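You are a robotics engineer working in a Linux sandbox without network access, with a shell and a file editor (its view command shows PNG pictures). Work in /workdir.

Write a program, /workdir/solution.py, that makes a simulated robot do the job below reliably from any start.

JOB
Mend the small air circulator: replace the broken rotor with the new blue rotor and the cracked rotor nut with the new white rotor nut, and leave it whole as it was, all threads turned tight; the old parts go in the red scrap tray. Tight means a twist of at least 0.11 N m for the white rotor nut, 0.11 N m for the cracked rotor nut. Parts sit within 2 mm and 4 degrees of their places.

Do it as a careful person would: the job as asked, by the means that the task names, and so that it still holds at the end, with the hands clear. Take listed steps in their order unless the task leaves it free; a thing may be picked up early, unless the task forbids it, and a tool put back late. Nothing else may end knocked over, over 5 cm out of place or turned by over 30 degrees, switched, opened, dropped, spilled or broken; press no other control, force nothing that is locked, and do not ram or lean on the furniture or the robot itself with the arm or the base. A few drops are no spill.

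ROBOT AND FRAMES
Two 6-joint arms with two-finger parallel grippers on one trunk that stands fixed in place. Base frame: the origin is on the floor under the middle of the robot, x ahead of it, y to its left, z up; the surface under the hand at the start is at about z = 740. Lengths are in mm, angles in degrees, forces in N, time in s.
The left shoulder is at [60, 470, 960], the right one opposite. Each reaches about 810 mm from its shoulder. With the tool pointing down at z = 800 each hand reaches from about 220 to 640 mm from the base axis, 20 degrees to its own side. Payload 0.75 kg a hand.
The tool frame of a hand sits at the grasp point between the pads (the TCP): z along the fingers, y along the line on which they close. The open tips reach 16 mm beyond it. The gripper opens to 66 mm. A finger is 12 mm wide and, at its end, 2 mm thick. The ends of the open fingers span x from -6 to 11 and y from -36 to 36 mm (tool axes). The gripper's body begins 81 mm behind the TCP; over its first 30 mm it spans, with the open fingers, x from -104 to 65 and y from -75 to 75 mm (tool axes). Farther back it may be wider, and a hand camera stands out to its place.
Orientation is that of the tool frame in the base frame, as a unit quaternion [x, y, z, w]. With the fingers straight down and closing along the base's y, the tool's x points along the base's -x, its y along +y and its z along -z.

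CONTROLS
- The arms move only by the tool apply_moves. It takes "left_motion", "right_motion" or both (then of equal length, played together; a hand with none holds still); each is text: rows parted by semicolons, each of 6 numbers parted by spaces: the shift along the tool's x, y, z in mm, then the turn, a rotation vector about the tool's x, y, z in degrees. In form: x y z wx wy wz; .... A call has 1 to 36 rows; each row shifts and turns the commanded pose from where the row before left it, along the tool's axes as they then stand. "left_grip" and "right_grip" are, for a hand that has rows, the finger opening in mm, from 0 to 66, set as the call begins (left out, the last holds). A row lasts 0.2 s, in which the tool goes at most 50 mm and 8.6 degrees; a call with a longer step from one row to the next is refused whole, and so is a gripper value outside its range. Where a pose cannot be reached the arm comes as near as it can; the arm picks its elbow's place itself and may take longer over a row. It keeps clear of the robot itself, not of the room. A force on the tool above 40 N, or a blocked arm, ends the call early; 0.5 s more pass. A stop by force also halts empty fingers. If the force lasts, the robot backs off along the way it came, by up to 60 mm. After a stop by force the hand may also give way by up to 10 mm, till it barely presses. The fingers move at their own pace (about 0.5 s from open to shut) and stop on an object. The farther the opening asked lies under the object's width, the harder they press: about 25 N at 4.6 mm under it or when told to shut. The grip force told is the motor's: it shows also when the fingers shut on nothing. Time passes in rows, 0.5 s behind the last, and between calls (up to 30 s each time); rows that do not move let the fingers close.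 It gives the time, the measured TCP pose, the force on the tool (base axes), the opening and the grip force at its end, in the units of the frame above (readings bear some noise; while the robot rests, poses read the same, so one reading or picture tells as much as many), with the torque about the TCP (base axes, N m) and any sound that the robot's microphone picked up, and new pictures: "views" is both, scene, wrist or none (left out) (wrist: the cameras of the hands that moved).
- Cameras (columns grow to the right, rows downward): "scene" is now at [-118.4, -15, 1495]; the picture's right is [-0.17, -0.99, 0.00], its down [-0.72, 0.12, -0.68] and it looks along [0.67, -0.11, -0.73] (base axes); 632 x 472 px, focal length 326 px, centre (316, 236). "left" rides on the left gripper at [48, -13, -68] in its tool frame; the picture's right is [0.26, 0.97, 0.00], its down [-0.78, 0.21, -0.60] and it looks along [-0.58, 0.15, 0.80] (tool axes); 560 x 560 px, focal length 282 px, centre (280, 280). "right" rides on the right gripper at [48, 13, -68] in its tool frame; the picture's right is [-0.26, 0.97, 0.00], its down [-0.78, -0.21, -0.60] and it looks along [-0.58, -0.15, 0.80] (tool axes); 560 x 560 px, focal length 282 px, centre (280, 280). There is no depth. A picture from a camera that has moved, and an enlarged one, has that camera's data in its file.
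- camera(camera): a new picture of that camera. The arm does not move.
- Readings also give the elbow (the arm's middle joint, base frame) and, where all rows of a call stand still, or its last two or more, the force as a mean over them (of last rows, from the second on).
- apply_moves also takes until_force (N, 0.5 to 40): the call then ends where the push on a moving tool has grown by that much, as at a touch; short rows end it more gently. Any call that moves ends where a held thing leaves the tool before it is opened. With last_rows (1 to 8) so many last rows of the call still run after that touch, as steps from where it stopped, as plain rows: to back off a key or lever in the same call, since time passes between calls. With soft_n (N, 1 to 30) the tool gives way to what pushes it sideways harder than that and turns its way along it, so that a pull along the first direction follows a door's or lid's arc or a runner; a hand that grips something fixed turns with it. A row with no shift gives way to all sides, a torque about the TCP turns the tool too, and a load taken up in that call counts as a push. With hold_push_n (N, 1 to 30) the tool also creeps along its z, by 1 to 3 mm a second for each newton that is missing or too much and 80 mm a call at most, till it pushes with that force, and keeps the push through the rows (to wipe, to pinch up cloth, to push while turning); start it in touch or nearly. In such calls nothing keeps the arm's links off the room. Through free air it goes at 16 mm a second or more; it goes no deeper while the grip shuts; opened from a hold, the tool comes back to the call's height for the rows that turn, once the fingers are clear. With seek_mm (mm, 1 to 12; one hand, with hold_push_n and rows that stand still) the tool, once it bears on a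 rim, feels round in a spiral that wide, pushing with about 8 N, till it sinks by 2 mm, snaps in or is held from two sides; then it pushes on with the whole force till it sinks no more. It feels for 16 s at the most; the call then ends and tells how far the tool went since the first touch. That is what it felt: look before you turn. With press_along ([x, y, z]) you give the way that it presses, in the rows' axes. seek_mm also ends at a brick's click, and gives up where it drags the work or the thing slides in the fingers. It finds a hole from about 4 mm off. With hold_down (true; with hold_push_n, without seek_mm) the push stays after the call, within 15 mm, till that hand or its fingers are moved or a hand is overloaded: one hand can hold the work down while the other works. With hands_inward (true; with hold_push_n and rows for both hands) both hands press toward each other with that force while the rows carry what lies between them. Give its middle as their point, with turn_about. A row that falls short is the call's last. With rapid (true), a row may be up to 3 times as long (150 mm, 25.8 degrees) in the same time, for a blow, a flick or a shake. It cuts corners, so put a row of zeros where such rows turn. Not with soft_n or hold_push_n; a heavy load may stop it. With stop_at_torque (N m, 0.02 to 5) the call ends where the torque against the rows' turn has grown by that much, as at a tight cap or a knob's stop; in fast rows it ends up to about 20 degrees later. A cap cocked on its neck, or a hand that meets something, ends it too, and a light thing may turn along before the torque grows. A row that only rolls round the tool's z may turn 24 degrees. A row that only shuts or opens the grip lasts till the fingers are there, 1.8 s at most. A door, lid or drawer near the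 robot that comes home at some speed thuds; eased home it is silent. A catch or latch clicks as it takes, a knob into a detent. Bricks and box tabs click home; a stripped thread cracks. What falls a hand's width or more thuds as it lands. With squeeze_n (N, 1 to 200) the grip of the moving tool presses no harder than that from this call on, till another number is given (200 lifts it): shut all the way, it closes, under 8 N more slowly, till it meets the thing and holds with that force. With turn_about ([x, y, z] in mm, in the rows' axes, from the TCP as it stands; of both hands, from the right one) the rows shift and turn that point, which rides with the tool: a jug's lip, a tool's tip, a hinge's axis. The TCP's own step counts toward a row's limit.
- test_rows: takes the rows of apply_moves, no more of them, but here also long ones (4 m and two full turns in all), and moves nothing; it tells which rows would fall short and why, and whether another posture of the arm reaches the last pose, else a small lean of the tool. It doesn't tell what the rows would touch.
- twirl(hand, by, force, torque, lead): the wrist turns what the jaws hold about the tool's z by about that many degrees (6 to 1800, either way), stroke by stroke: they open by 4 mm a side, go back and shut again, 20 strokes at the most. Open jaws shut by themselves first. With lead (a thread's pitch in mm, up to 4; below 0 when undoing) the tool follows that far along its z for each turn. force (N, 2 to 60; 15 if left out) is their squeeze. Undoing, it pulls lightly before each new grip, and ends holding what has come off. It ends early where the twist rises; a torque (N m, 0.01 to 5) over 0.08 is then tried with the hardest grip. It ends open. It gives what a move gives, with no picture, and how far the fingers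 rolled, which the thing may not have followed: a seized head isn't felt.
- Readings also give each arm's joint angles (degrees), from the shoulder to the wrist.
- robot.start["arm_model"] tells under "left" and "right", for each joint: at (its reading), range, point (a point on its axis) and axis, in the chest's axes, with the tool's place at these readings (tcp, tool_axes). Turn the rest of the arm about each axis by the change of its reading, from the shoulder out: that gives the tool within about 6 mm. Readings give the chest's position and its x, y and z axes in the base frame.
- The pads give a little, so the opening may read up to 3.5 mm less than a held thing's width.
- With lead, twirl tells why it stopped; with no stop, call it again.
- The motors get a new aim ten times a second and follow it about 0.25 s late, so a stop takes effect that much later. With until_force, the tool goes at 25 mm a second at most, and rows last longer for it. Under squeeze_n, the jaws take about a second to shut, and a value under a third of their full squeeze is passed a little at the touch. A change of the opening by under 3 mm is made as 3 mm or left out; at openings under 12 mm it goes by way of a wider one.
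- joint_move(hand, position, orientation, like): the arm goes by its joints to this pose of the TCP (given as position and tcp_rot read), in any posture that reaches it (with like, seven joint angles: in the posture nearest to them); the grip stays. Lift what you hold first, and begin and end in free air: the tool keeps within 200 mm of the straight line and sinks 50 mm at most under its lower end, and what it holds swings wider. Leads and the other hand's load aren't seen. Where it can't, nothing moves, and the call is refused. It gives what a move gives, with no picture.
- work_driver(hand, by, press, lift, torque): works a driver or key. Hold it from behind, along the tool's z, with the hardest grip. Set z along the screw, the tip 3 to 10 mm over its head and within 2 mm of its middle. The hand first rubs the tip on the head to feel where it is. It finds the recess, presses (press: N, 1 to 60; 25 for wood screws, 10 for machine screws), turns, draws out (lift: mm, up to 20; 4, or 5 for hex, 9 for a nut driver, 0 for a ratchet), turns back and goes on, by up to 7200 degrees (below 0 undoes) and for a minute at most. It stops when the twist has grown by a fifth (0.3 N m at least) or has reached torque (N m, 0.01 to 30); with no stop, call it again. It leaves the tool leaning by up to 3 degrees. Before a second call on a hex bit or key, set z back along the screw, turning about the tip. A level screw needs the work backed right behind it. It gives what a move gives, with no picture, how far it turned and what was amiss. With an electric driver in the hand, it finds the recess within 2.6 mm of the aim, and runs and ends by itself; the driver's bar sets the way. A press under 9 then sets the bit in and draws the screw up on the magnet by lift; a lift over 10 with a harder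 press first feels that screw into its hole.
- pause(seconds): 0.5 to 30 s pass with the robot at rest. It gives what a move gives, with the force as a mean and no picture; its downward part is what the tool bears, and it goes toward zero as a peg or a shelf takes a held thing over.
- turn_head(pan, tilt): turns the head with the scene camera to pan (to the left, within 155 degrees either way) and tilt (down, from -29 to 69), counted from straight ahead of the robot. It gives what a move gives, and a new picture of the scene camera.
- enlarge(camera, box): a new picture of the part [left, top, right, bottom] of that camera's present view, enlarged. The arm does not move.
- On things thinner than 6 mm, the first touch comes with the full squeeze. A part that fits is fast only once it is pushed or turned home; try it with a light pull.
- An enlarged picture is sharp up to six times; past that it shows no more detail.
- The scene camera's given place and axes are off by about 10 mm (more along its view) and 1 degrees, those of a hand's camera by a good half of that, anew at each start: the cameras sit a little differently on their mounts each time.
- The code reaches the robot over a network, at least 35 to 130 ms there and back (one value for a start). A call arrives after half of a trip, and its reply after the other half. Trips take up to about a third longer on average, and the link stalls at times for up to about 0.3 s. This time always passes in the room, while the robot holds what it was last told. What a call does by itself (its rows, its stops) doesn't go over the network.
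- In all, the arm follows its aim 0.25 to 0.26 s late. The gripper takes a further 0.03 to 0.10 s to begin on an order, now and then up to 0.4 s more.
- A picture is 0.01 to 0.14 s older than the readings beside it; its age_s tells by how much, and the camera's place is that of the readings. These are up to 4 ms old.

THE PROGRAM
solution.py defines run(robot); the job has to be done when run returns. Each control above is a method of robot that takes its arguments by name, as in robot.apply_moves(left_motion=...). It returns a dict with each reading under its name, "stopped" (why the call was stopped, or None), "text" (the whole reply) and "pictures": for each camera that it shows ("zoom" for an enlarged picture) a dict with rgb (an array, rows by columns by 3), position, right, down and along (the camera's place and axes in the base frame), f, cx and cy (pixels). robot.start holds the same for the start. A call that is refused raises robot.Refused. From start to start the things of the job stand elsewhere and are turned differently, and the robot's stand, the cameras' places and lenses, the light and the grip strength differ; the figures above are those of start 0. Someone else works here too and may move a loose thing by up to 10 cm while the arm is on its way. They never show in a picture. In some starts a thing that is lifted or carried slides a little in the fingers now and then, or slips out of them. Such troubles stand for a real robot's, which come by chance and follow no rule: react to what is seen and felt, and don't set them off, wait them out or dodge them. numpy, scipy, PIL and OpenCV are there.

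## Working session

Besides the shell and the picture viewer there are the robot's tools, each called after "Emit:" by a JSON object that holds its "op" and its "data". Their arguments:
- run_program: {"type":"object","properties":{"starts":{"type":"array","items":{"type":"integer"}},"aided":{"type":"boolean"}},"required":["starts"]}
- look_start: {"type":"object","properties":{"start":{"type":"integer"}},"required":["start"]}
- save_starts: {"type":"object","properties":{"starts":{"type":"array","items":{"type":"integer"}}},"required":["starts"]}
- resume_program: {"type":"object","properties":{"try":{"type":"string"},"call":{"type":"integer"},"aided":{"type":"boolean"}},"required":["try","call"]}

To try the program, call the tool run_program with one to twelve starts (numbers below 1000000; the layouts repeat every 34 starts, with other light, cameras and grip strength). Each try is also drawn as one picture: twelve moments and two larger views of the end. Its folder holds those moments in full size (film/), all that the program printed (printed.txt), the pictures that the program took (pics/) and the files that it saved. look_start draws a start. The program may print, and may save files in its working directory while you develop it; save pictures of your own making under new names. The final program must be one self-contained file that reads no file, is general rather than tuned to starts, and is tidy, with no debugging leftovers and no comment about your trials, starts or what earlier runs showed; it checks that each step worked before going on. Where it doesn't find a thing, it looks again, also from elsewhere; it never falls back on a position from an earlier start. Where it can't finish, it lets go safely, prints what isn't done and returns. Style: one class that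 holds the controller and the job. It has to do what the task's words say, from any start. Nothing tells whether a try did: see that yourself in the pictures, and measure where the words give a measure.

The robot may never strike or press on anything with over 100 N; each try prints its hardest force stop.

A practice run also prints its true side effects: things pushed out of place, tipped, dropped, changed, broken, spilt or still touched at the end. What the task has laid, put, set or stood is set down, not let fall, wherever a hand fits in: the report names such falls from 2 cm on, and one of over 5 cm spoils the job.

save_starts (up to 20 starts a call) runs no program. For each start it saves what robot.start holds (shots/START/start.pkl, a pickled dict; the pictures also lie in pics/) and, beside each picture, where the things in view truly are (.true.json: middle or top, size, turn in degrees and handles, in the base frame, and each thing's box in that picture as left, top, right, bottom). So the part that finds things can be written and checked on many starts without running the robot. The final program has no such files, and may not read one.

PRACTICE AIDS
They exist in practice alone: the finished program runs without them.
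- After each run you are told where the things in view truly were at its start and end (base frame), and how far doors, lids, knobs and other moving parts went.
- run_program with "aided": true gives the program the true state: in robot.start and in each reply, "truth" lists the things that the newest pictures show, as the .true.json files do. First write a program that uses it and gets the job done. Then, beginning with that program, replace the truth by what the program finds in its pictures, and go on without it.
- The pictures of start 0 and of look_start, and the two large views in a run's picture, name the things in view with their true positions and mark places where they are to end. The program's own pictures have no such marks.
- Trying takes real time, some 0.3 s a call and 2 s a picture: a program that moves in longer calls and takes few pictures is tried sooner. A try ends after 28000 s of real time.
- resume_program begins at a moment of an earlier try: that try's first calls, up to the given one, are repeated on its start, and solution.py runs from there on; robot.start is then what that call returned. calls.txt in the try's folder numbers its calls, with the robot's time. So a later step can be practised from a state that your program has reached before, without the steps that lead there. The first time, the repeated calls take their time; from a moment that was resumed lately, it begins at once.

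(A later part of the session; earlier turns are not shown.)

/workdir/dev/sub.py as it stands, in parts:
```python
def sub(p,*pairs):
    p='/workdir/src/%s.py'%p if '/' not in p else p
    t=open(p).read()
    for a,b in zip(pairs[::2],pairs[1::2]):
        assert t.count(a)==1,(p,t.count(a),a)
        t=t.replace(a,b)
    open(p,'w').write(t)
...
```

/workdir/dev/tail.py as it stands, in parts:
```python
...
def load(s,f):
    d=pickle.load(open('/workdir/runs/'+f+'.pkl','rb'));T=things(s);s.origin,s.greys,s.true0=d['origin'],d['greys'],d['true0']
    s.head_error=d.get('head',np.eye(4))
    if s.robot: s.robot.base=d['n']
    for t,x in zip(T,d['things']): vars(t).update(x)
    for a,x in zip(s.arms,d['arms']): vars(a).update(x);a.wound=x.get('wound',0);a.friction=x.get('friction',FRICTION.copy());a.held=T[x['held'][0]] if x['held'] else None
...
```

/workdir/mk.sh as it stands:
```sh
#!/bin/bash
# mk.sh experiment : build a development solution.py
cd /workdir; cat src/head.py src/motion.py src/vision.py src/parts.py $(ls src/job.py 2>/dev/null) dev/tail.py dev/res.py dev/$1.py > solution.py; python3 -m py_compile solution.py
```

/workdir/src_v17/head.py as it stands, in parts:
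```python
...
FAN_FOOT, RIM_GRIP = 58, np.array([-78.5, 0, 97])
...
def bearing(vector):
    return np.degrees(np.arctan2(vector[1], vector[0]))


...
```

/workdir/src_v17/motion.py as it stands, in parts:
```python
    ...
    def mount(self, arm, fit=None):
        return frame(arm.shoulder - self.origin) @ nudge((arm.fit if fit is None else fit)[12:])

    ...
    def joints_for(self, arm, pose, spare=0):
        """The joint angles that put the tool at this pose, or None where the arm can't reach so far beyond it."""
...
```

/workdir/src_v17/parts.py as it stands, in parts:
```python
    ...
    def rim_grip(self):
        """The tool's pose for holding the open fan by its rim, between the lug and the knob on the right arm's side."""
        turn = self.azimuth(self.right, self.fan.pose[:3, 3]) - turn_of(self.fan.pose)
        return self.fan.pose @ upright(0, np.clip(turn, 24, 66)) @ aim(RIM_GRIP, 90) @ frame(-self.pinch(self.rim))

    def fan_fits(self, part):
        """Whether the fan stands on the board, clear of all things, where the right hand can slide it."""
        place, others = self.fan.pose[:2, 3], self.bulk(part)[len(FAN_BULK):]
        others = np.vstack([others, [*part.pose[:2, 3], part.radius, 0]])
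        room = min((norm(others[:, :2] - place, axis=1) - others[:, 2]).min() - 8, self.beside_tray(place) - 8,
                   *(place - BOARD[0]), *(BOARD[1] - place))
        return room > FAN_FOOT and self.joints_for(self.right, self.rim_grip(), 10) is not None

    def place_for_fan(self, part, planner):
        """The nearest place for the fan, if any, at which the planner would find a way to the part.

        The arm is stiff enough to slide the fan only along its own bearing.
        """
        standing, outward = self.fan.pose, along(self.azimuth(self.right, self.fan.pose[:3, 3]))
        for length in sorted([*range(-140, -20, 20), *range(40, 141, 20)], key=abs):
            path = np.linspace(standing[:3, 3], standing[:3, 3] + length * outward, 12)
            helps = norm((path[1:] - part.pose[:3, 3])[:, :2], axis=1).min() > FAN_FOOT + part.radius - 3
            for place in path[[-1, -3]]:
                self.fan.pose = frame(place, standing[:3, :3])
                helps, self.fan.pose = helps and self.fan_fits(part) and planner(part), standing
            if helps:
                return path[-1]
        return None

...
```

View /workdir/runs/106_start377/film.png

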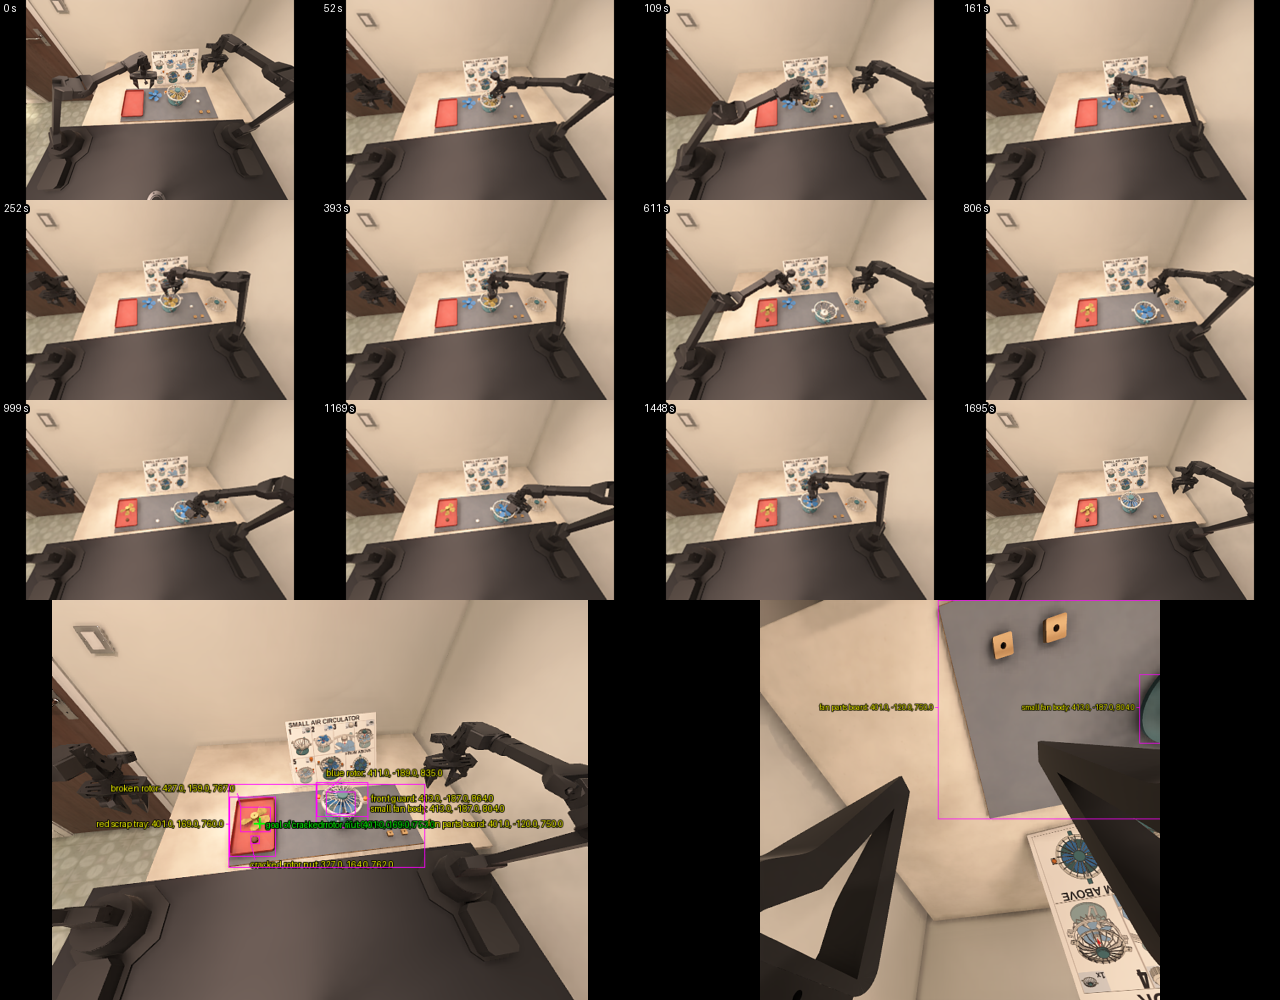

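```bash
cd /workdir && python3 - <<'E'
import pickle,numpy as np
np.set_printoptions(precision=1,suppress=True,linewidth=200)
L=pickle.load(open('runs/106_start377/log.pkl','rb'))
print(type(L),len(L)); e=L[0]; print(type(e), (list(e.keys()) if isinstance(e,dict) else [type(x) for x in e]))
for i,e in enumerate(L):
    n=441+i+1
    if n in (449,450,451,488,489,490,491,505,542,706,707):
        print(n,str(e)[:1500]);print()
E
```

```text
<class 'list'> 536
<class 'tuple'> [<class 'str'>, <class 'dict'>, <class 'dict'>, <class 'NoneType'>]
449 ('apply_moves', {'right_motion': '-0.180 -0.126 3.393 -0.026 0.130 -0.017;-0.156 -0.350 9.092 -0.032 -0.064 0.349;-0.148 -0.354 9.092 -0.032 -0.064 0.077;-0.057 -0.148 3.766 -0.013 -0.026 0.033;0.000 0.000 0.000 0.000 -0.000 0.000;0.000 0.000 0.000 0.000 -0.000 0.000'}, {'stopped': None, 'text': "t: 775.0\nleft_position: [335.7, 452.0, 990.7]\nleft_tcp_rot: [0.011, 1.0, -0.011, 0.018]\nleft_wrist_force: [-3.5, -0.4, -1.6]\nleft_mean force: [-3.15, -0.05, -1.63]\nleft_ft_torque: [0.03, -0.02, 0.04]\nleft_finger_gap: 44.4\nleft_finger_force: 0.0\nleft_joint angles: [2.9, -15.3, 0.0, 119.7, 1.3, 73.5, 1.3]\nleft_elbow: [38.0, 471.0, 1265.1]\nright_position: [357.1, -242.9, 857.4]\nright_tcp_rot: [0.883, -0.468, -0.005, 0.034]\nright_wrist_force: [-0.4, 0.4, 2.0]\nright_mean force: [0.14, 0.88, 1.67]\nright_ft_torque: [-0.08, 0.05, 0.0]\nright_finger_gap: 33.6\nright_finger_force: 0.1\nright_joint angles: [38.0, 16.6, 0.0, 108.8, -1.3, 58.4, -85.6]\nright_elbow: [173.0, -381.9, 1230.0]\nright joints allow a turn about the tool's z of: [260.0, -90.0]\nchest position: [-0.1, 0.0, 959.9]\nchest axes: [[1.0, 0.0, 0.0], [0.0, 1.0, 0.0], [0.0, 0.0, 1.0]]\nhead pan, tilt: [-7.9, 50.0]", 't': 775.0, 'left_position': [335.7, 452.0, 990.7], 'left_tcp_rot':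 [0.011, 1.0, -0.011, 0.018], 'left_wrist_force': [-3.5, -0.4, -1.6], 'left_mean force': [-3.15, -0.05, -1.63], 'left_ft_torque': [0.03, -0.02, 0.04], 'left_finger_gap': 44.4, 'left_finger_force': 0.0, 'left_joint angles': [2.9, -15.3, 0.

450 ('apply_moves', {'right_motion': '-1.991 -4.345 -6.365 1.148 -0.070 -0.249;0.000 -0.000 0.000 0.000 0.000 -0.000;0.000 -0.000 0.000 0.000 0.000 -0.000'}, {'stopped': None, 'text': "t: 776.2\nleft_position: [335.7, 452.0, 990.7]\nleft_tcp_rot: [0.011, 1.0, -0.011, 0.018]\nleft_wrist_force: [-3.8, -0.6, -1.8]\nleft_mean force: [-3.22, -0.78, -1.76]\nleft_ft_torque: [0.02, -0.03, 0.03]\nleft_finger_gap: 44.4\nleft_finger_force: 0.1\nleft_joint angles: [2.9, -15.3, 0.0, 119.7, 1.3, 73.5, 1.3]\nleft_elbow: [38.0, 471.0, 1265.1]\nright_position: [357.4, -242.7, 857.2]\nright_tcp_rot: [0.882, -0.47, -0.005, 0.034]\nright_wrist_force: [-0.6, 1.2, -1.0]\nright_mean force: [0.65, 0.04, -0.19]\nright_ft_torque: [0.02, 0.06, -0.01]\nright_finger_gap: 33.6\nright_finger_force: 0.1\nright_joint angles: [37.9, 16.6, 0.0, 108.8, -1.2, 58.3, -85.3]\nright_elbow: [173.0, -381.9, 1230.0]\nright joints allow a turn about the tool's z of: [260.0, -90.0]\nchest position: [-0.1, 0.0, 959.9]\nchest axes: [[1.0, 0.0, 0.0], [0.0, 1.0, 0.0], [0.0, 0.0, 1.0]]\nhead pan, tilt: [-7.9, 50.0]", 't': 776.2, 'left_position': [335.7, 452.0, 990.7], 'left_tcp_rot': [0.011, 1.0, -0.011, 0.018], 'left_wrist_force': [-3.8, -0.6, -1.8], 'left_mean force': [-3.22, -0.78, -1.76], 'left_ft_torque': [0.02, -0.03, 0.03], 'left_finger_gap': 44.4, 'left_finger_force': 0.1, 'left_joint angles': [2.9, -15.3, 0.0, 119.7, 1.3, 73.5, 1.3], 'left_elbow': [38.0, 471.0, 1265.1], 'right_position': [357.4, -242.7, 857.2], 'right_tc

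451 ('apply_moves', {'right_motion': '0.000 -0.000 0.000 0.000 0.000 -0.000', 'right_grip': 0.0}, {'stopped': None, 'text': "t: 777.2\nleft_position: [335.7, 452.0, 990.7]\nleft_tcp_rot: [0.011, 1.0, -0.011, 0.018]\nleft_wrist_force: [-3.5, -0.8, -1.8]\nleft_mean force: [-3.06, -0.66, -1.69]\nleft_ft_torque: [0.0, -0.04, 0.02]\nleft_finger_gap: 44.4\nleft_finger_force: 0.0\nleft_joint angles: [2.9, -15.3, 0.0, 119.7, 1.3, 73.5, 1.3]\nleft_elbow: [38.0, 471.0, 1265.1]\nright_position: [356.4, -243.1, 857.1]\nright_tcp_rot: [0.882, -0.47, -0.006, 0.035]\nright_wrist_force: [-0.8, 1.1, 0.1]\nright_mean force: [-0.42, -0.46, 0.58]\nright_ft_torque: [0.02, 0.04, 0.12]\nright_finger_gap: 4.8\nright_finger_force: 32.5\nright_joint angles: [38.0, 16.6, 0.0, 108.9, -1.3, 58.5, -85.3]\nright_elbow: [173.0, -381.9, 1230.0]\nright joints allow a turn about the tool's z of: [260.0, -90.0]\nchest position: [-0.1, 0.0, 959.9]\nchest axes: [[1.0, 0.0, 0.0001], [0.0, 1.0, 0.0], [-0.0001, 0.0, 1.0]]\nhead pan, tilt: [-7.9, 50.0]", 't': 777.2, 'left_position': [335.7, 452.0, 990.7], 'left_tcp_rot': [0.011, 1.0, -0.011, 0.018], 'left_wrist_force': [-3.5, -0.8, -1.8], 'left_mean force': [-3.06, -0.66, -1.69], 'left_ft_torque': [0.0, -0.04, 0.02], 'left_finger_gap': 44.4, 'left_finger_force': 0.0, 'left_joint angles': [2.9, -15.3, 0.0, 119.7, 1.3, 73.5, 1.3], 'left_elbow': [38.0, 471.0, 1265.1], 'right_position': [356.4, -243.1, 857.1], 'right_tcp_rot': [0.882, -0.47, -0.006, 0.035], 'right_wrist_forc

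488 ('apply_moves', {'right_motion': '-0.280 -3.860 -4.357 0.821 -0.055 -0.466;-0.000 0.000 0.000 -0.000 0.000 -0.000;-0.000 0.000 0.000 -0.000 0.000 -0.000'}, {'stopped': None, 'text': "t: 859.3\nleft_position: [335.8, 452.0, 990.9]\nleft_tcp_rot: [0.011, 1.0, -0.011, 0.018]\nleft_wrist_force: [-2.5, 0.3, -1.1]\nleft_mean force: [-2.69, -0.11, -1.63]\nleft_ft_torque: [0.02, -0.02, 0.04]\nleft_finger_gap: 44.4\nleft_finger_force: 0.1\nleft_joint angles: [2.9, -15.3, 0.0, 119.7, 1.3, 73.5, 1.3]\nleft_elbow: [38.0, 471.0, 1265.1]\nright_position: [242.7, -329.8, 856.2]\nright_tcp_rot: [0.884, -0.465, -0.008, 0.035]\nright_wrist_force: [0.4, -0.8, -1.4]\nright_mean force: [0.17, -0.77, -0.29]\nright_ft_torque: [-0.07, 0.03, -0.02]\nright_finger_gap: 33.6\nright_finger_force: 0.0\nright_joint angles: [38.3, -5.7, 0.0, 139.9, -1.1, 50.0, -85.5]\nright_elbow: [83.1, -452.0, 1263.9]\nright joints allow a turn about the tool's z of: [260.0, -90.0]\nchest position: [-0.1, 0.0, 959.9]\nchest axes: [[1.0, 0.0, 0.0], [0.0, 1.0, 0.0], [0.0, 0.0, 1.0]]\nhead pan, tilt: [-7.9, 50.0]", 't': 859.3, 'left_position': [335.8, 452.0, 990.9], 'left_tcp_rot': [0.011, 1.0, -0.011, 0.018], 'left_wrist_force': [-2.5, 0.3, -1.1], 'left_mean force': [-2.69, -0.11, -1.63], 'left_ft_torque': [0.02, -0.02, 0.04], 'left_finger_gap': 44.4, 'left_finger_force': 0.1, 'left_joint angles': [2.9, -15.3, 0.0, 119.7, 1.3, 73.5, 1.3], 'left_elbow': [38.0, 471.0, 1265.1], 'right_position': [242.7, -329.8, 856.2], 'right_

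489 ('apply_moves', {'right_motion': '1.580 -0.080 0.027 -0.008 -0.019 0.384;0.000 -0.000 0.000 -0.000 0.000 0.000;0.000 -0.000 0.000 -0.000 0.000 0.000'}, {'stopped': None, 'text': "t: 860.5\nleft_position: [335.8, 452.0, 990.9]\nleft_tcp_rot: [0.011, 1.0, -0.011, 0.018]\nleft_wrist_force: [-2.6, -0.9, -0.5]\nleft_mean force: [-3.14, -0.28, -1.6]\nleft_ft_torque: [0.02, -0.04, 0.02]\nleft_finger_gap: 44.4\nleft_finger_force: 0.1\nleft_joint angles: [2.9, -15.3, 0.0, 119.7, 1.3, 73.5, 1.3]\nleft_elbow: [38.0, 471.0, 1265.1]\nright_position: [242.7, -329.7, 856.2]\nright_tcp_rot: [0.885, -0.464, -0.008, 0.035]\nright_wrist_force: [0.9, 1.1, -1.6]\nright_mean force: [0.7, 0.96, -1.75]\nright_ft_torque: [-0.02, 0.09, 0.02]\nright_finger_gap: 33.6\nright_finger_force: 0.1\nright_joint angles: [38.3, -5.7, 0.0, 139.9, -1.1, 49.9, -85.6]\nright_elbow: [83.1, -452.0, 1263.9]\nright joints allow a turn about the tool's z of: [260.0, -90.0]\nchest position: [-0.1, 0.0, 959.9]\nchest axes: [[1.0, 0.0, 0.0], [0.0, 1.0, 0.0], [0.0, 0.0, 1.0]]\nhead pan, tilt: [-7.9, 50.0]", 't': 860.5, 'left_position': [335.8, 452.0, 990.9], 'left_tcp_rot': [0.011, 1.0, -0.011, 0.018], 'left_wrist_force': [-2.6, -0.9, -0.5], 'left_mean force': [-3.14, -0.28, -1.6], 'left_ft_torque': [0.02, -0.04, 0.02], 'left_finger_gap': 44.4, 'left_finger_force': 0.1, 'left_joint angles': [2.9, -15.3, 0.0, 119.7, 1.3, 73.5, 1.3], 'left_elbow': [38.0, 471.0, 1265.1], 'right_position': [242.7, -329.7, 856.2], 'right_tcp_rot'

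490 ('apply_moves', {'right_motion': '0.000 -0.000 0.000 -0.000 0.000 0.000', 'right_grip': 0.0}, {'stopped': None, 'text': "t: 861.5\nleft_position: [335.8, 452.0, 990.9]\nleft_tcp_rot: [0.011, 1.0, -0.011, 0.018]\nleft_wrist_force: [-3.5, -0.3, -1.2]\nleft_mean force: [-2.96, -0.59, -1.65]\nleft_ft_torque: [0.0, -0.05, 0.03]\nleft_finger_gap: 44.4\nleft_finger_force: 0.2\nleft_joint angles: [2.9, -15.3, 0.0, 119.7, 1.3, 73.5, 1.3]\nleft_elbow: [38.0, 471.0, 1265.1]\nright_position: [242.9, -330.3, 856.2]\nright_tcp_rot: [0.884, -0.466, -0.007, 0.037]\nright_wrist_force: [-1.0, -1.7, -0.3]\nright_mean force: [0.14, -0.53, -0.71]\nright_ft_torque: [0.21, 0.01, 0.01]\nright_finger_gap: 4.8\nright_finger_force: 33.3\nright_joint angles: [38.3, -5.7, 0.0, 139.9, -1.4, 50.0, -85.3]\nright_elbow: [83.1, -452.0, 1263.9]\nright joints allow a turn about the tool's z of: [260.0, -90.0]\nchest position: [-0.1, 0.0, 959.9]\nchest axes: [[1.0, 0.0, 0.0], [0.0, 1.0, 0.0], [0.0, 0.0, 1.0]]\nhead pan, tilt: [-7.9, 50.0]", 't': 861.5, 'left_position': [335.8, 452.0, 990.9], 'left_tcp_rot': [0.011, 1.0, -0.011, 0.018], 'left_wrist_force': [-3.5, -0.3, -1.2], 'left_mean force': [-2.96, -0.59, -1.65], 'left_ft_torque': [0.0, -0.05, 0.03], 'left_finger_gap': 44.4, 'left_finger_force': 0.2, 'left_joint angles': [2.9, -15.3, 0.0, 119.7, 1.3, 73.5, 1.3], 'left_elbow': [38.0, 471.0, 1265.1], 'right_position': [242.9, -330.3, 856.2], 'right_tcp_rot': [0.884, -0.466, -0.007, 0.037], 'right_wrist_force': 

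491 ('apply_moves', {'right_motion': '-0.543 -13.599 -3.675 2.418 -0.062 -0.182;0.083 -0.699 0.469 -0.219 0.020 0.002;0.081 -2.088 -0.066 0.006 0.006 0.007;0.110 -2.888 -0.092 0.009 0.007 0.009;0.135 -3.654 -0.118 0.011 0.008 0.010;0.156 -4.375 -0.143 0.013 0.008 0.011;-0.080 -5.033 -0.173 0.016 0.008 -0.017;-0.248 -5.634 -0.200 0.018 0.007 0.002;-0.283 -6.175 -0.223 0.020 0.004 0.005;-0.316 -6.642 -0.244 0.021 0.001 0.008;-0.348 -7.030 -0.263 0.022 -0.002 0.011;-0.378 -7.336 -0.279 0.023 -0.006 0.015;-0.404 -7.555 -0.293 0.023 -0.010 0.018;-0.402 -7.687 -0.303 0.024 -0.007 0.015;-0.369 -7.731 -0.310 0.025 0.003 0.007;-0.367 -7.682 -0.313 0.025 0.003 0.007;-0.361 -7.542 -0.312 0.024 0.003 0.007;-0.351 -7.315 -0.306 0.023 0.003 0.007;-0.337 -7.002 -0.297 0.022 0.003 0.007;-0.318 -6.607 -0.284 0.021 0.002 0.006;-0.296 -6.136 -0.266 0.020 0.002 0.006;-0.271 -5.593 -0.245 0.018 0.002 0.005;-0.242 -4.985 -0.220 0.016 0.002 0.005;-0.210 -4.320 -0.192 0.014 0.001 0.004;-0.175 -3.605 -0.161 0.012 0.001 0.003;-0.138 -2.848 -0.128 0.009 0.001 0.003;-0.100 -2.058 -0.093 0.007 0.001 0.002;-0.061 -1.244 -0.056 0.004 0.000 0.001;-0.020 -0.416 -0.019 0.001 0.000 0.000;-0.000 0.000 0.000 0.000 0.000 -0.000;-0.000 0.000 0.000 0.000 0.000 -0.000'}, {'stopped': 'stopped in row 7 (right hand): the force on the tool passed its limit at 44 N (the readings are from after the stop); the commanded pose is now the measured one', 'text': "t: 863.4\nleft_position: [335.8, 452.0, 990.9]\nleft_tcp_rot: [0.011

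505 ('apply_moves', {'right_motion': '-0.000 0.000 -0.000 -0.000 -0.000 -0.000', 'right_grip': 0.0}, {'stopped': None, 'text': "t: 893.0\nleft_position: [335.8, 452.0, 990.9]\nleft_tcp_rot: [0.011, 1.0, -0.011, 0.018]\nleft_wrist_force: [1.0, 0.1, 0.2]\nleft_mean force: [0.73, -0.02, 0.32]\nleft_ft_torque: [0.04, 0.01, 0.0]\nleft_finger_gap: 44.4\nleft_finger_force: 0.0\nleft_joint angles: [2.9, -15.3, 0.0, 119.7, 1.3, 73.5, 1.3]\nleft_elbow: [38.0, 471.0, 1265.1]\nright_position: [242.4, -329.8, 857.9]\nright_tcp_rot: [0.883, -0.467, -0.007, 0.037]\nright_wrist_force: [-2.9, -1.4, 0.4]\nright_mean force: [-2.21, -1.62, 0.02]\nright_ft_torque: [0.1, -0.08, 0.08]\nright_finger_gap: 4.8\nright_finger_force: 32.4\nright_joint angles: [38.4, -6.0, 0.0, 139.7, -1.2, 50.4, -85.2]\nright_elbow: [82.1, -453.0, 1265.0]\nright joints allow a turn about the tool's z of: [260.0, -90.0]\nchest position: [-0.1, 0.0, 959.9]\nchest axes: [[1.0, 0.0, 0.0], [0.0, 1.0, 0.0], [0.0, 0.0, 1.0]]\nhead pan, tilt: [-7.9, 50.0]\nstops so far: 1, the hardest at 44 N", 't': 893.0, 'left_position': [335.8, 452.0, 990.9], 'left_tcp_rot': [0.011, 1.0, -0.011, 0.018], 'left_wrist_force': [1.0, 0.1, 0.2], 'left_mean force': [0.73, -0.02, 0.32], 'left_ft_torque': [0.04, 0.01, 0.0], 'left_finger_gap': 44.4, 'left_finger_force': 0.0, 'left_joint angles': [2.9, -15.3, 0.0, 119.7, 1.3, 73.5, 1.3], 'left_elbow': [38.0, 471.0, 1265.1], 'right_position': [242.4, -329.8, 857.9], 'right_tcp_rot': [0.883, -0.467, -0.007, 0

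542 ('apply_moves', {'right_motion': '0.000 -0.000 0.000 0.000 -0.000 0.000', 'right_grip': 0.0}, {'stopped': None, 'text': "t: 964.1\nleft_position: [335.8, 452.0, 990.9]\nleft_tcp_rot: [0.011, 1.0, -0.011, 0.018]\nleft_wrist_force: [0.7, 0.0, 0.4]\nleft_mean force: [0.83, -0.03, 0.1]\nleft_ft_torque: [0.06, 0.04, -0.01]\nleft_finger_gap: 44.4\nleft_finger_force: 0.0\nleft_joint angles: [2.9, -15.3, 0.0, 119.7, 1.3, 73.5, 1.3]\nleft_elbow: [38.0, 471.0, 1265.1]\nright_position: [242.7, -329.7, 856.0]\nright_tcp_rot: [0.883, -0.467, -0.006, 0.036]\nright_wrist_force: [-0.3, -0.6, 0.3]\nright_mean force: [-0.44, -0.3, -1.04]\nright_ft_torque: [0.13, -0.13, 0.0]\nright_finger_gap: 4.8\nright_finger_force: 32.8\nright_joint angles: [38.4, -5.6, 0.0, 139.9, -1.4, 49.9, -85.0]\nright_elbow: [83.0, -452.0, 1264.0]\nright joints allow a turn about the tool's z of: [260.0, -90.0]\nchest position: [-0.1, 0.0, 959.9]\nchest axes: [[1.0, 0.0, 0.0], [0.0, 1.0, 0.0], [0.0, 0.0, 1.0]]\nhead pan, tilt: [-7.9, 50.0]\nstops so far: 3, the hardest at 47 N", 't': 964.1, 'left_position': [335.8, 452.0, 990.9], 'left_tcp_rot': [0.011, 1.0, -0.011, 0.018], 'left_wrist_force': [0.7, 0.0, 0.4], 'left_mean force': [0.83, -0.03, 0.1], 'left_ft_torque': [0.06, 0.04, -0.01], 'left_finger_gap': 44.4, 'left_finger_force': 0.0, 'left_joint angles': [2.9, -15.3, 0.0, 119.7, 1.3, 73.5, 1.3], 'left_elbow': [38.0, 471.0, 1265.1], 'right_position': [242.7, -329.7, 856.0], 'right_tcp_rot': [0.883, -0.467, -0.006, 0.

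706 ('apply_moves', {'right_motion': '0.000 -0.000 0.000 -0.000 -0.000 0.000', 'right_grip': 0.0}, {'stopped': None, 'text': "t: 1280.9\nleft_position: [335.7, 452.0, 990.9]\nleft_tcp_rot: [0.011, 1.0, -0.011, 0.018]\nleft_wrist_force: [0.4, -0.7, -0.1]\nleft_mean force: [0.84, -0.45, 0.16]\nleft_ft_torque: [0.01, 0.0, 0.02]\nleft_finger_gap: 44.4\nleft_finger_force: 0.1\nleft_joint angles: [2.9, -15.3, 0.0, 119.7, 1.3, 73.5, 1.3]\nleft_elbow: [38.0, 471.0, 1265.1]\nright_position: [264.9, -314.0, 856.3]\nright_tcp_rot: [0.884, -0.466, -0.006, 0.034]\nright_wrist_force: [-0.1, -0.8, 0.5]\nright_mean force: [-0.69, -0.48, -0.85]\nright_ft_torque: [0.01, 0.02, 0.08]\nright_finger_gap: 4.8\nright_finger_force: 32.8\nright_joint angles: [38.1, -1.3, 0.0, 134.6, -1.3, 50.6, -85.5]\nright_elbow: [100.9, -437.9, 1261.1]\nright joints allow a turn about the tool's z of: [260.0, -90.0]\nchest position: [-0.1, 0.0, 959.9]\nchest axes: [[1.0, 0.0, 0.0], [0.0, 1.0, 0.0], [0.0, 0.0, 1.0]]\nhead pan, tilt: [-7.9, 50.0]\nstops so far: 12, the hardest at 47 N", 't': 1280.9, 'left_position': [335.7, 452.0, 990.9], 'left_tcp_rot': [0.011, 1.0, -0.011, 0.018], 'left_wrist_force': [0.4, -0.7, -0.1], 'left_mean force': [0.84, -0.45, 0.16], 'left_ft_torque': [0.01, 0.0, 0.02], 'left_finger_gap': 44.4, 'left_finger_force': 0.1, 'left_joint angles': [2.9, -15.3, 0.0, 119.7, 1.3, 73.5, 1.3], 'left_elbow': [38.0, 471.0, 1265.1], 'right_position': [264.9, -314.0, 856.3], 'right_tcp_rot': [0.884, -0.466, -0

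707 ('apply_moves', {'right_motion': '-0.881 -13.449 -3.280 2.386 -0.114 -0.155;-0.130 -1.474 -0.045 0.005 0.002 0.003;-0.215 -2.429 -0.075 0.008 0.003 0.005;-0.297 -3.341 -0.105 0.011 0.004 0.006;-0.376 -4.195 -0.133 0.014 0.004 0.007;-0.451 -4.977 -0.160 0.017 0.003 0.007;-0.519 -5.672 -0.185 0.019 0.002 0.005;-0.580 -6.269 -0.209 0.021 -0.001 -0.006;-0.631 -6.759 -0.229 0.022 -0.003 -0.016;-0.629 -7.134 -0.245 0.023 -0.006 -0.006;-0.543 -7.391 -0.256 0.023 -0.009 0.017;-0.564 -7.515 -0.265 0.023 -0.012 0.016;-0.574 -7.510 -0.269 0.023 -0.015 0.011;-0.527 -7.381 -0.269 0.023 -0.004 -0.005;-0.485 -7.124 -0.263 0.023 0.003 -0.015;-0.457 -6.744 -0.253 0.022 0.003 -0.019;-0.421 -6.250 -0.237 0.020 0.002 -0.022;-0.378 -5.649 -0.216 0.018 0.002 -0.023;-0.330 -4.952 -0.191 0.016 0.002 -0.023;-0.276 -4.171 -0.162 0.014 0.002 -0.021;-0.218 -3.320 -0.130 0.011 0.001 -0.018;-0.158 -2.412 -0.095 0.008 0.001 -0.014;-0.095 -1.464 -0.058 0.005 0.001 -0.009;-0.032 -0.491 -0.019 0.002 0.000 -0.003;0.000 0.000 0.000 -0.000 0.000 0.000;0.000 0.000 0.000 -0.000 0.000 0.000'}, {'stopped': None, 'text': "t: 1286.7\nleft_position: [335.7, 452.0, 990.9]\nleft_tcp_rot: [0.011, 1.0, -0.011, 0.018]\nleft_wrist_force: [1.2, 1.0, 0.5]\nleft_mean force: [0.84, -0.39, 0.07]\nleft_ft_torque: [0.0, 0.0, 0.02]\nleft_finger_gap: 44.4\nleft_finger_force: 0.0\nleft_joint angles: [2.9, -15.3, 0.0, 119.7, 1.3, 73.5, 1.3]\nleft_elbow: [38.0, 471.0, 1265.1]\nright_position: [355.9, -239.4, 857.6]\nright_tcp_rot: [0.88
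```

```bash
cd /workdir && python3 - <<'E'
exec(open('/workdir/dev/sub.py').read())
sub('parts','''        return room > FAN_FOOT and self.joints_for(self.right, self.rim_grip(), 10) is not None
''','''        stretch = norm((self.rim_grip() - self.mount(self.right))[:2, 3])
        return room > FAN_FOOT and stretch > 280 and self.joints_for(self.right, self.rim_grip(), 10) is not None
''','''        The arm is stiff enough to slide the fan only along its own bearing.
''','''        The arm is stiff enough to slide the fan only along its own bearing, and not when it is folded up.
''')
E
grep -h SLIDE runs/103_*/out.txt | sed 's/  */ /g' | cut -c1-130 | head -40; grep -n 'def mount' -A5 src/motion.py; sed -n 439,460p src/parts.py; grep -n 'def plan(' -A28 src/parts.py | cut -d- -f2-
```

```text
 SLIDE 356 [-0.7 0.2 -0.2] y0.2 t0.1 to [-101.9 -96.5 -0.2] got [-103.1 -98.5 0.1] y-0.5 t0.1
 SLIDE 398 [-103.1 -98.5 0.1] y-0.5 t0.1 to [-0.7 0.2 -0.2] got [-0.2 -2.6 -0.1] y-1.1 t0.1
 SLIDE 469 [-0.2 -2.2 0. ] y-1.1 t0.1 to [-101.7 -98.6 0. ] got [-104. -100.8 0.1] y-1.3 t0.1
 SLIDE 506 [-104. -100.8 0.1] y-1.3 t0.1 to [-0.2 -2.2 0. ] got [ 0.7 -3.7 -0. ] y-1.6 t0.0
 SLIDE 369 [-0.8 -0. -0.1] y-0.0 t0.0 to [-113.9 -82.6 -0.1] got [-115.1 -85.3 0.1] y-1.4 t0.0
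 SLIDE 414 [-115.1 -85.3 0.1] y-1.4 t0.0 to [-0.8 -0. -0.1] got [ 0.8 -1.7 -0. ] y-4.1 t0.0
 SLIDE 488 [ 0.7 -1.6 -0. ] y-4.1 t0.1 to [-112.7 -83.7 -0. ] got [-113.8 -85.4 0.2] y-6.5 t0.0
 SLIDE 523 [-113.8 -85.4 0.2] y-6.5 t0.0 to [ 0.7 -1.6 -0. ] got [-0.5 -3.3 -0.1] y-8.7 t0.1
 SLIDE 346 [-0.1 0.1 0. ] y-0.0 t0.1 to [-77.9 -62.7 0. ] got [-80.8 -65.8 0.2] y-2.9 t0.1
 SLIDE 383 [-80.8 -65.8 0.2] y-2.9 t0.1 to [-0.1 0.1 0. ] got [-0.3 -2.6 -0.1] y-5.9 t0.1
 SLIDE 448 [-0.2 -2.1 0.1] y-5.8 t0.0 to [-47. -39.6 0.1] got [-49.6 -41.6 0.1] y-6.5 t0.1
 SLIDE 482 [-49.6 -41.6 0.1] y-6.5 t0.1 to [-0.2 -2.1 0.1] got [-1.8 -2.9 -0.1] y-6.5 t0.1
 SLIDE 455 [ -3.6 -10. -0.1] y-9.2 t0.4 to [-72.5 -82.5 -0.1] got [-74.2 -85.2 -0.1] y-11.8 t0.1
 SLIDE 495 [-74.2 -85.2 -0.1] y-11.8 t0.1 to [ -3.6 -10. -0.1] got [ -3. -10.2 -0.1] y-15.3 t0.0
 SLIDE 561 [ -3. -10. -0.] y-15.3 t0.0 to [-71.9 -82.4 -0. ] got [-72.4 -84.2 0. ] y-16.6 t0.1
 SLIDE 599 [-72.4 -84.2 0. ] y-16.6 t0.1 to [ -3. -10. -0.] got [ -3.1 -11.3 0.1] y-16.6 t0.0
 SLIDE 623 [ -3.5 -11.3 -0.2] y-16.6 t0.1 to [-72.5 -83.6 -0.2] got [-73.6 -84.2 0.1] y-16.8 t0.1
 SLIDE 665 [-73.6 -84.2 0.1] y-16.8 t0.1 to [ -3.5 -11.3 -0.2] got [ -2.8 -11.3 -0. ] y-16.5 t0.0
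 SLIDE 691 [ -2.5 -11.4 0.1] y-16.5 t0.0 to [-71.6 -83.7 0.1] got [-72.7 -85.8 -0.2] y-17.0 t0.1
 SLIDE 730 [-72.7 -85.8 -0.2] y-17.0 t0.1 to [ -2.5 -11.4 0.1] got [ -2.4 -12.2 -0. ] y-16.7 t0.0
 SLIDE 754 [ -2.1 -12.2 0.1] y-16.7 t0.0 to [-71.3 -84.3 0.1] got [-73.3 -87.1 0. ] y-17.1 t0.1
 SLIDE 800 [-73.3 -87.1 0. ] y-17.1 t0.1 to [ -2.1 -12.2 0.1] got [ -0.3 -11.6 -0. ] y-17.3 t0.0
 SLIDE 824 [ -0.2 -11.6 -0.1] y-17.3 t0.0 to [-69.5 -83.6 -0.1] got [-71.4 -86.1 -0. ] y-17.2 t0.1
 SLIDE 863 [-71.4 -86.1 -0. ] y-17.2 t0.1 to [ -0.2 -11.6 -0.1] got [ -0.5 -12.4 -0.2] y-16.6 t0.1
 SLIDE 887 [ -0.5 -12.2 0.1] y-16.7 t0.1 to [-69.9 -84.2 0.1] got [-70.3 -84.9 -0.1] y-17.5 t0.1
 SLIDE 924 [-70.3 -84.7 0.2] y-17.4 t0.0 to [ -0.5 -12.2 0.1] got [ -1.1 -13.4 -0.1] y-16.9 t0.1
 SLIDE 948 [ -0.7 -13. -0.1] y-16.9 t0.0 to [-70.1 -85. -0.1] got [-70.9 -86.1 -0.1] y-16.9 t0.0
 SLIDE 347 [ 0.1 -0.1 -0.1] y-0.1 t0.1 to [-69.4 -39.7 -0.1] got [-75.1 -41.1 0.2] y1.9 t0.0
 SLIDE 380 [-75.1 -41.1 0.2] y1.9 t0.0 to [ 0.1 -0.1 -0.1] got [-3.3 -0.9 0.1] y2.6 t0.0
 SLIDE 446 [-3.3 -1. 0.2] y2.6 t0.0 to [83.5 48.7 0.2] got [83.2 47.6 -0.1] y2.2 t0.0
 SLIDE 481 [83.2 47.6 -0.1] y2.2 t0.0 to [-3.3 -1. 0.2] got [-5.2 -2.9 0.2] y2.2 t0.0
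 SLIDE 381 [-0.3 -0.2 -0. ] y-0.1 t0.5 to [-68. -73.8 -0. ] got [-69.1 -73.3 0.1] y1.3 t0.1
 SLIDE 419 [-69.1 -73.3 0.1] y1.3 t0.1 to [-0.3 -0.2 -0. ] got [-1. -0.7 0.1] y2.1 t0.1
 SLIDE 486 [-0.8 -0.6 -0.2] y2.1 t0.1 to [80.5 87.6 -0.2] got [81.6 87.7 -0.2] y2.0 t0.0
 SLIDE 523 [81.6 87.7 -0.2] y2.0 t0.0 to [-0.8 -0.6 -0.2] got [-0.4 1.1 -0.1] y2.0 t0.2
 SLIDE 335 [-0.2 0.1 -0.2] y0.0 t0.1 to [-115.4 -79.4 -0.2] got [-120.2 -81.7 -0.1] y0.7 t0.1
 SLIDE 371 [-120.2 -81.7 -0.1] y0.7 t0.1 to [-0.2 0.1 -0.2] got [-3.4 -0.8 0. ] y1.9 t0.1
 SLIDE 439 [-3.2 -0.8 0. ] y1.9 t0.0 to [-118.3 -80.5 0. ] got [-121.8 -81.9 -0.1] y4.6 t0.0
 SLIDE 482 [-121.8 -81.9 -0.1] y4.6 t0.0 to [-3.2 -0.8 0. ] got [-3.2 -0.8 0.1] y4.8 t0.0
 SLIDE 514 [-119.2 -81.2 -0. ] y6.4 t0.0 to [-3.2 -0.8 0. ] got [-3.2 -0.8 0.3] y6.5 t0.1
54:    def mount(self, arm, fit=None):
55-        return frame(arm.shoulder - self.origin) @ nudge((arm.fit if fit is None else fit)[12:])
56-
57-    def tool(self, arm, q=None, fit=None):
58-        """Where the tool truly is, in the work frame."""
59-        q, fit = arm.q if q is None else q, arm.fit if fit is None else fit

    def free_spot(self, arm, part):
        """A free spot on the board that this arm and the part's taker reach, with the fingers as upright as may be."""
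        arms, bulk = (arm, self.taker(part)), self.bulk(part)
        if self.fan_home is not None:
            bulk = np.vstack([bulk, [*self.fan_home[:2], self.fan.radius, 0]])
        spots = [np.array([x, y, 0.0]) for x in range(-160, 60, 10) for y in range(-250, 300, 10)]
        spots.sort(key=lambda spot: max(abs(norm(spot - self.mount(arm)[:3, 3]) - 520) for arm in arms))
        if part in self.pins and arm is self.right:
            grips = [upright(0, PIN_HEADING + turn) @ aim([-back, 0, 6], 0, 49) @ frame(-self.pinch(part))
                     for turn in (-15, 15) for back in (0, 25)]
            spots = [spot for spot in spots
                     if all(self.gets_at(arm, part, upright(spot, self.azimuth(arm, spot)) @ grip) for grip in grips)]
        for margin, leans in ((60 if arm is arms[1] else 20, (0, 10)), (20, (0, 20)), (10, (0, 10, 20, 30, 40))):
            for spot in spots:
                room = min((norm(bulk[:, :2] - spot[:2], axis=1) - bulk[:, 2]).min(), self.beside_tray(spot))
                if room > part.radius + margin and all(
                        self.plan(arm, part, [spot], [part.lean] if arm.held is part else leans) for arm in arms):
                    return spot
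        raise Setback("there is no room to set the %s down" % part.name)
346:    def plan(self, arm, part, places, leans=range(0, 51, 5)):
        """The least lean at which the arm can hold the part at all these places, with a heading for each."""
        for lean in leans:
            headings = [self.heading_for(arm, part, place, lean) for place in places]
            if None not in headings:
                return SimpleNamespace(lean=lean, headings=headings)
        return None

    def handiest(self, part):
        """The arm that can pick a standing part up with the least lean, if any can."""
        plans = [(plan.lean, k) for k, arm in enumerate(self.arms)
                 if (plan := self.plan(arm, part, [part.pose[:3, 3]]))]
        return self.arms[min(plans)[1]] if plans else None

    def taker(self, part):
        """The arm that brings a part to its place."""
        return self.left if part in (self.old_nut, self.old_rotor) else self.right

    def plan_fallen(self, part):
        """The arm, lean and tool pose for a fallen part, if any: fingers level, as nearly along its axis as may be.

        A pin that can't be had so is taken crosswise, to be laid down anew.
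        A grip that has just failed comes last, as does one with a finger on the board's edge.
        """
        small, choices = part.radius < 20, []
        tips = mirrored(FINGER_CORNERS[:2] + [0, part.width / 2 + 9, 0])
        for lean in range(-180, 180, 5) if small else range(-30, 31, 10):
            for heading in bearing(part.pose[2, :3]) + np.arange(0, 360, 15):
                pose = part.pose @ (aim(part.core * UP, heading, lean) @ frame(-self.pinch(part)) if small
```

```bash
cd /workdir && ./mk.sh y2 && rm -rf src_v17 && cp -r src src_v17
```

```text
(no output)
```

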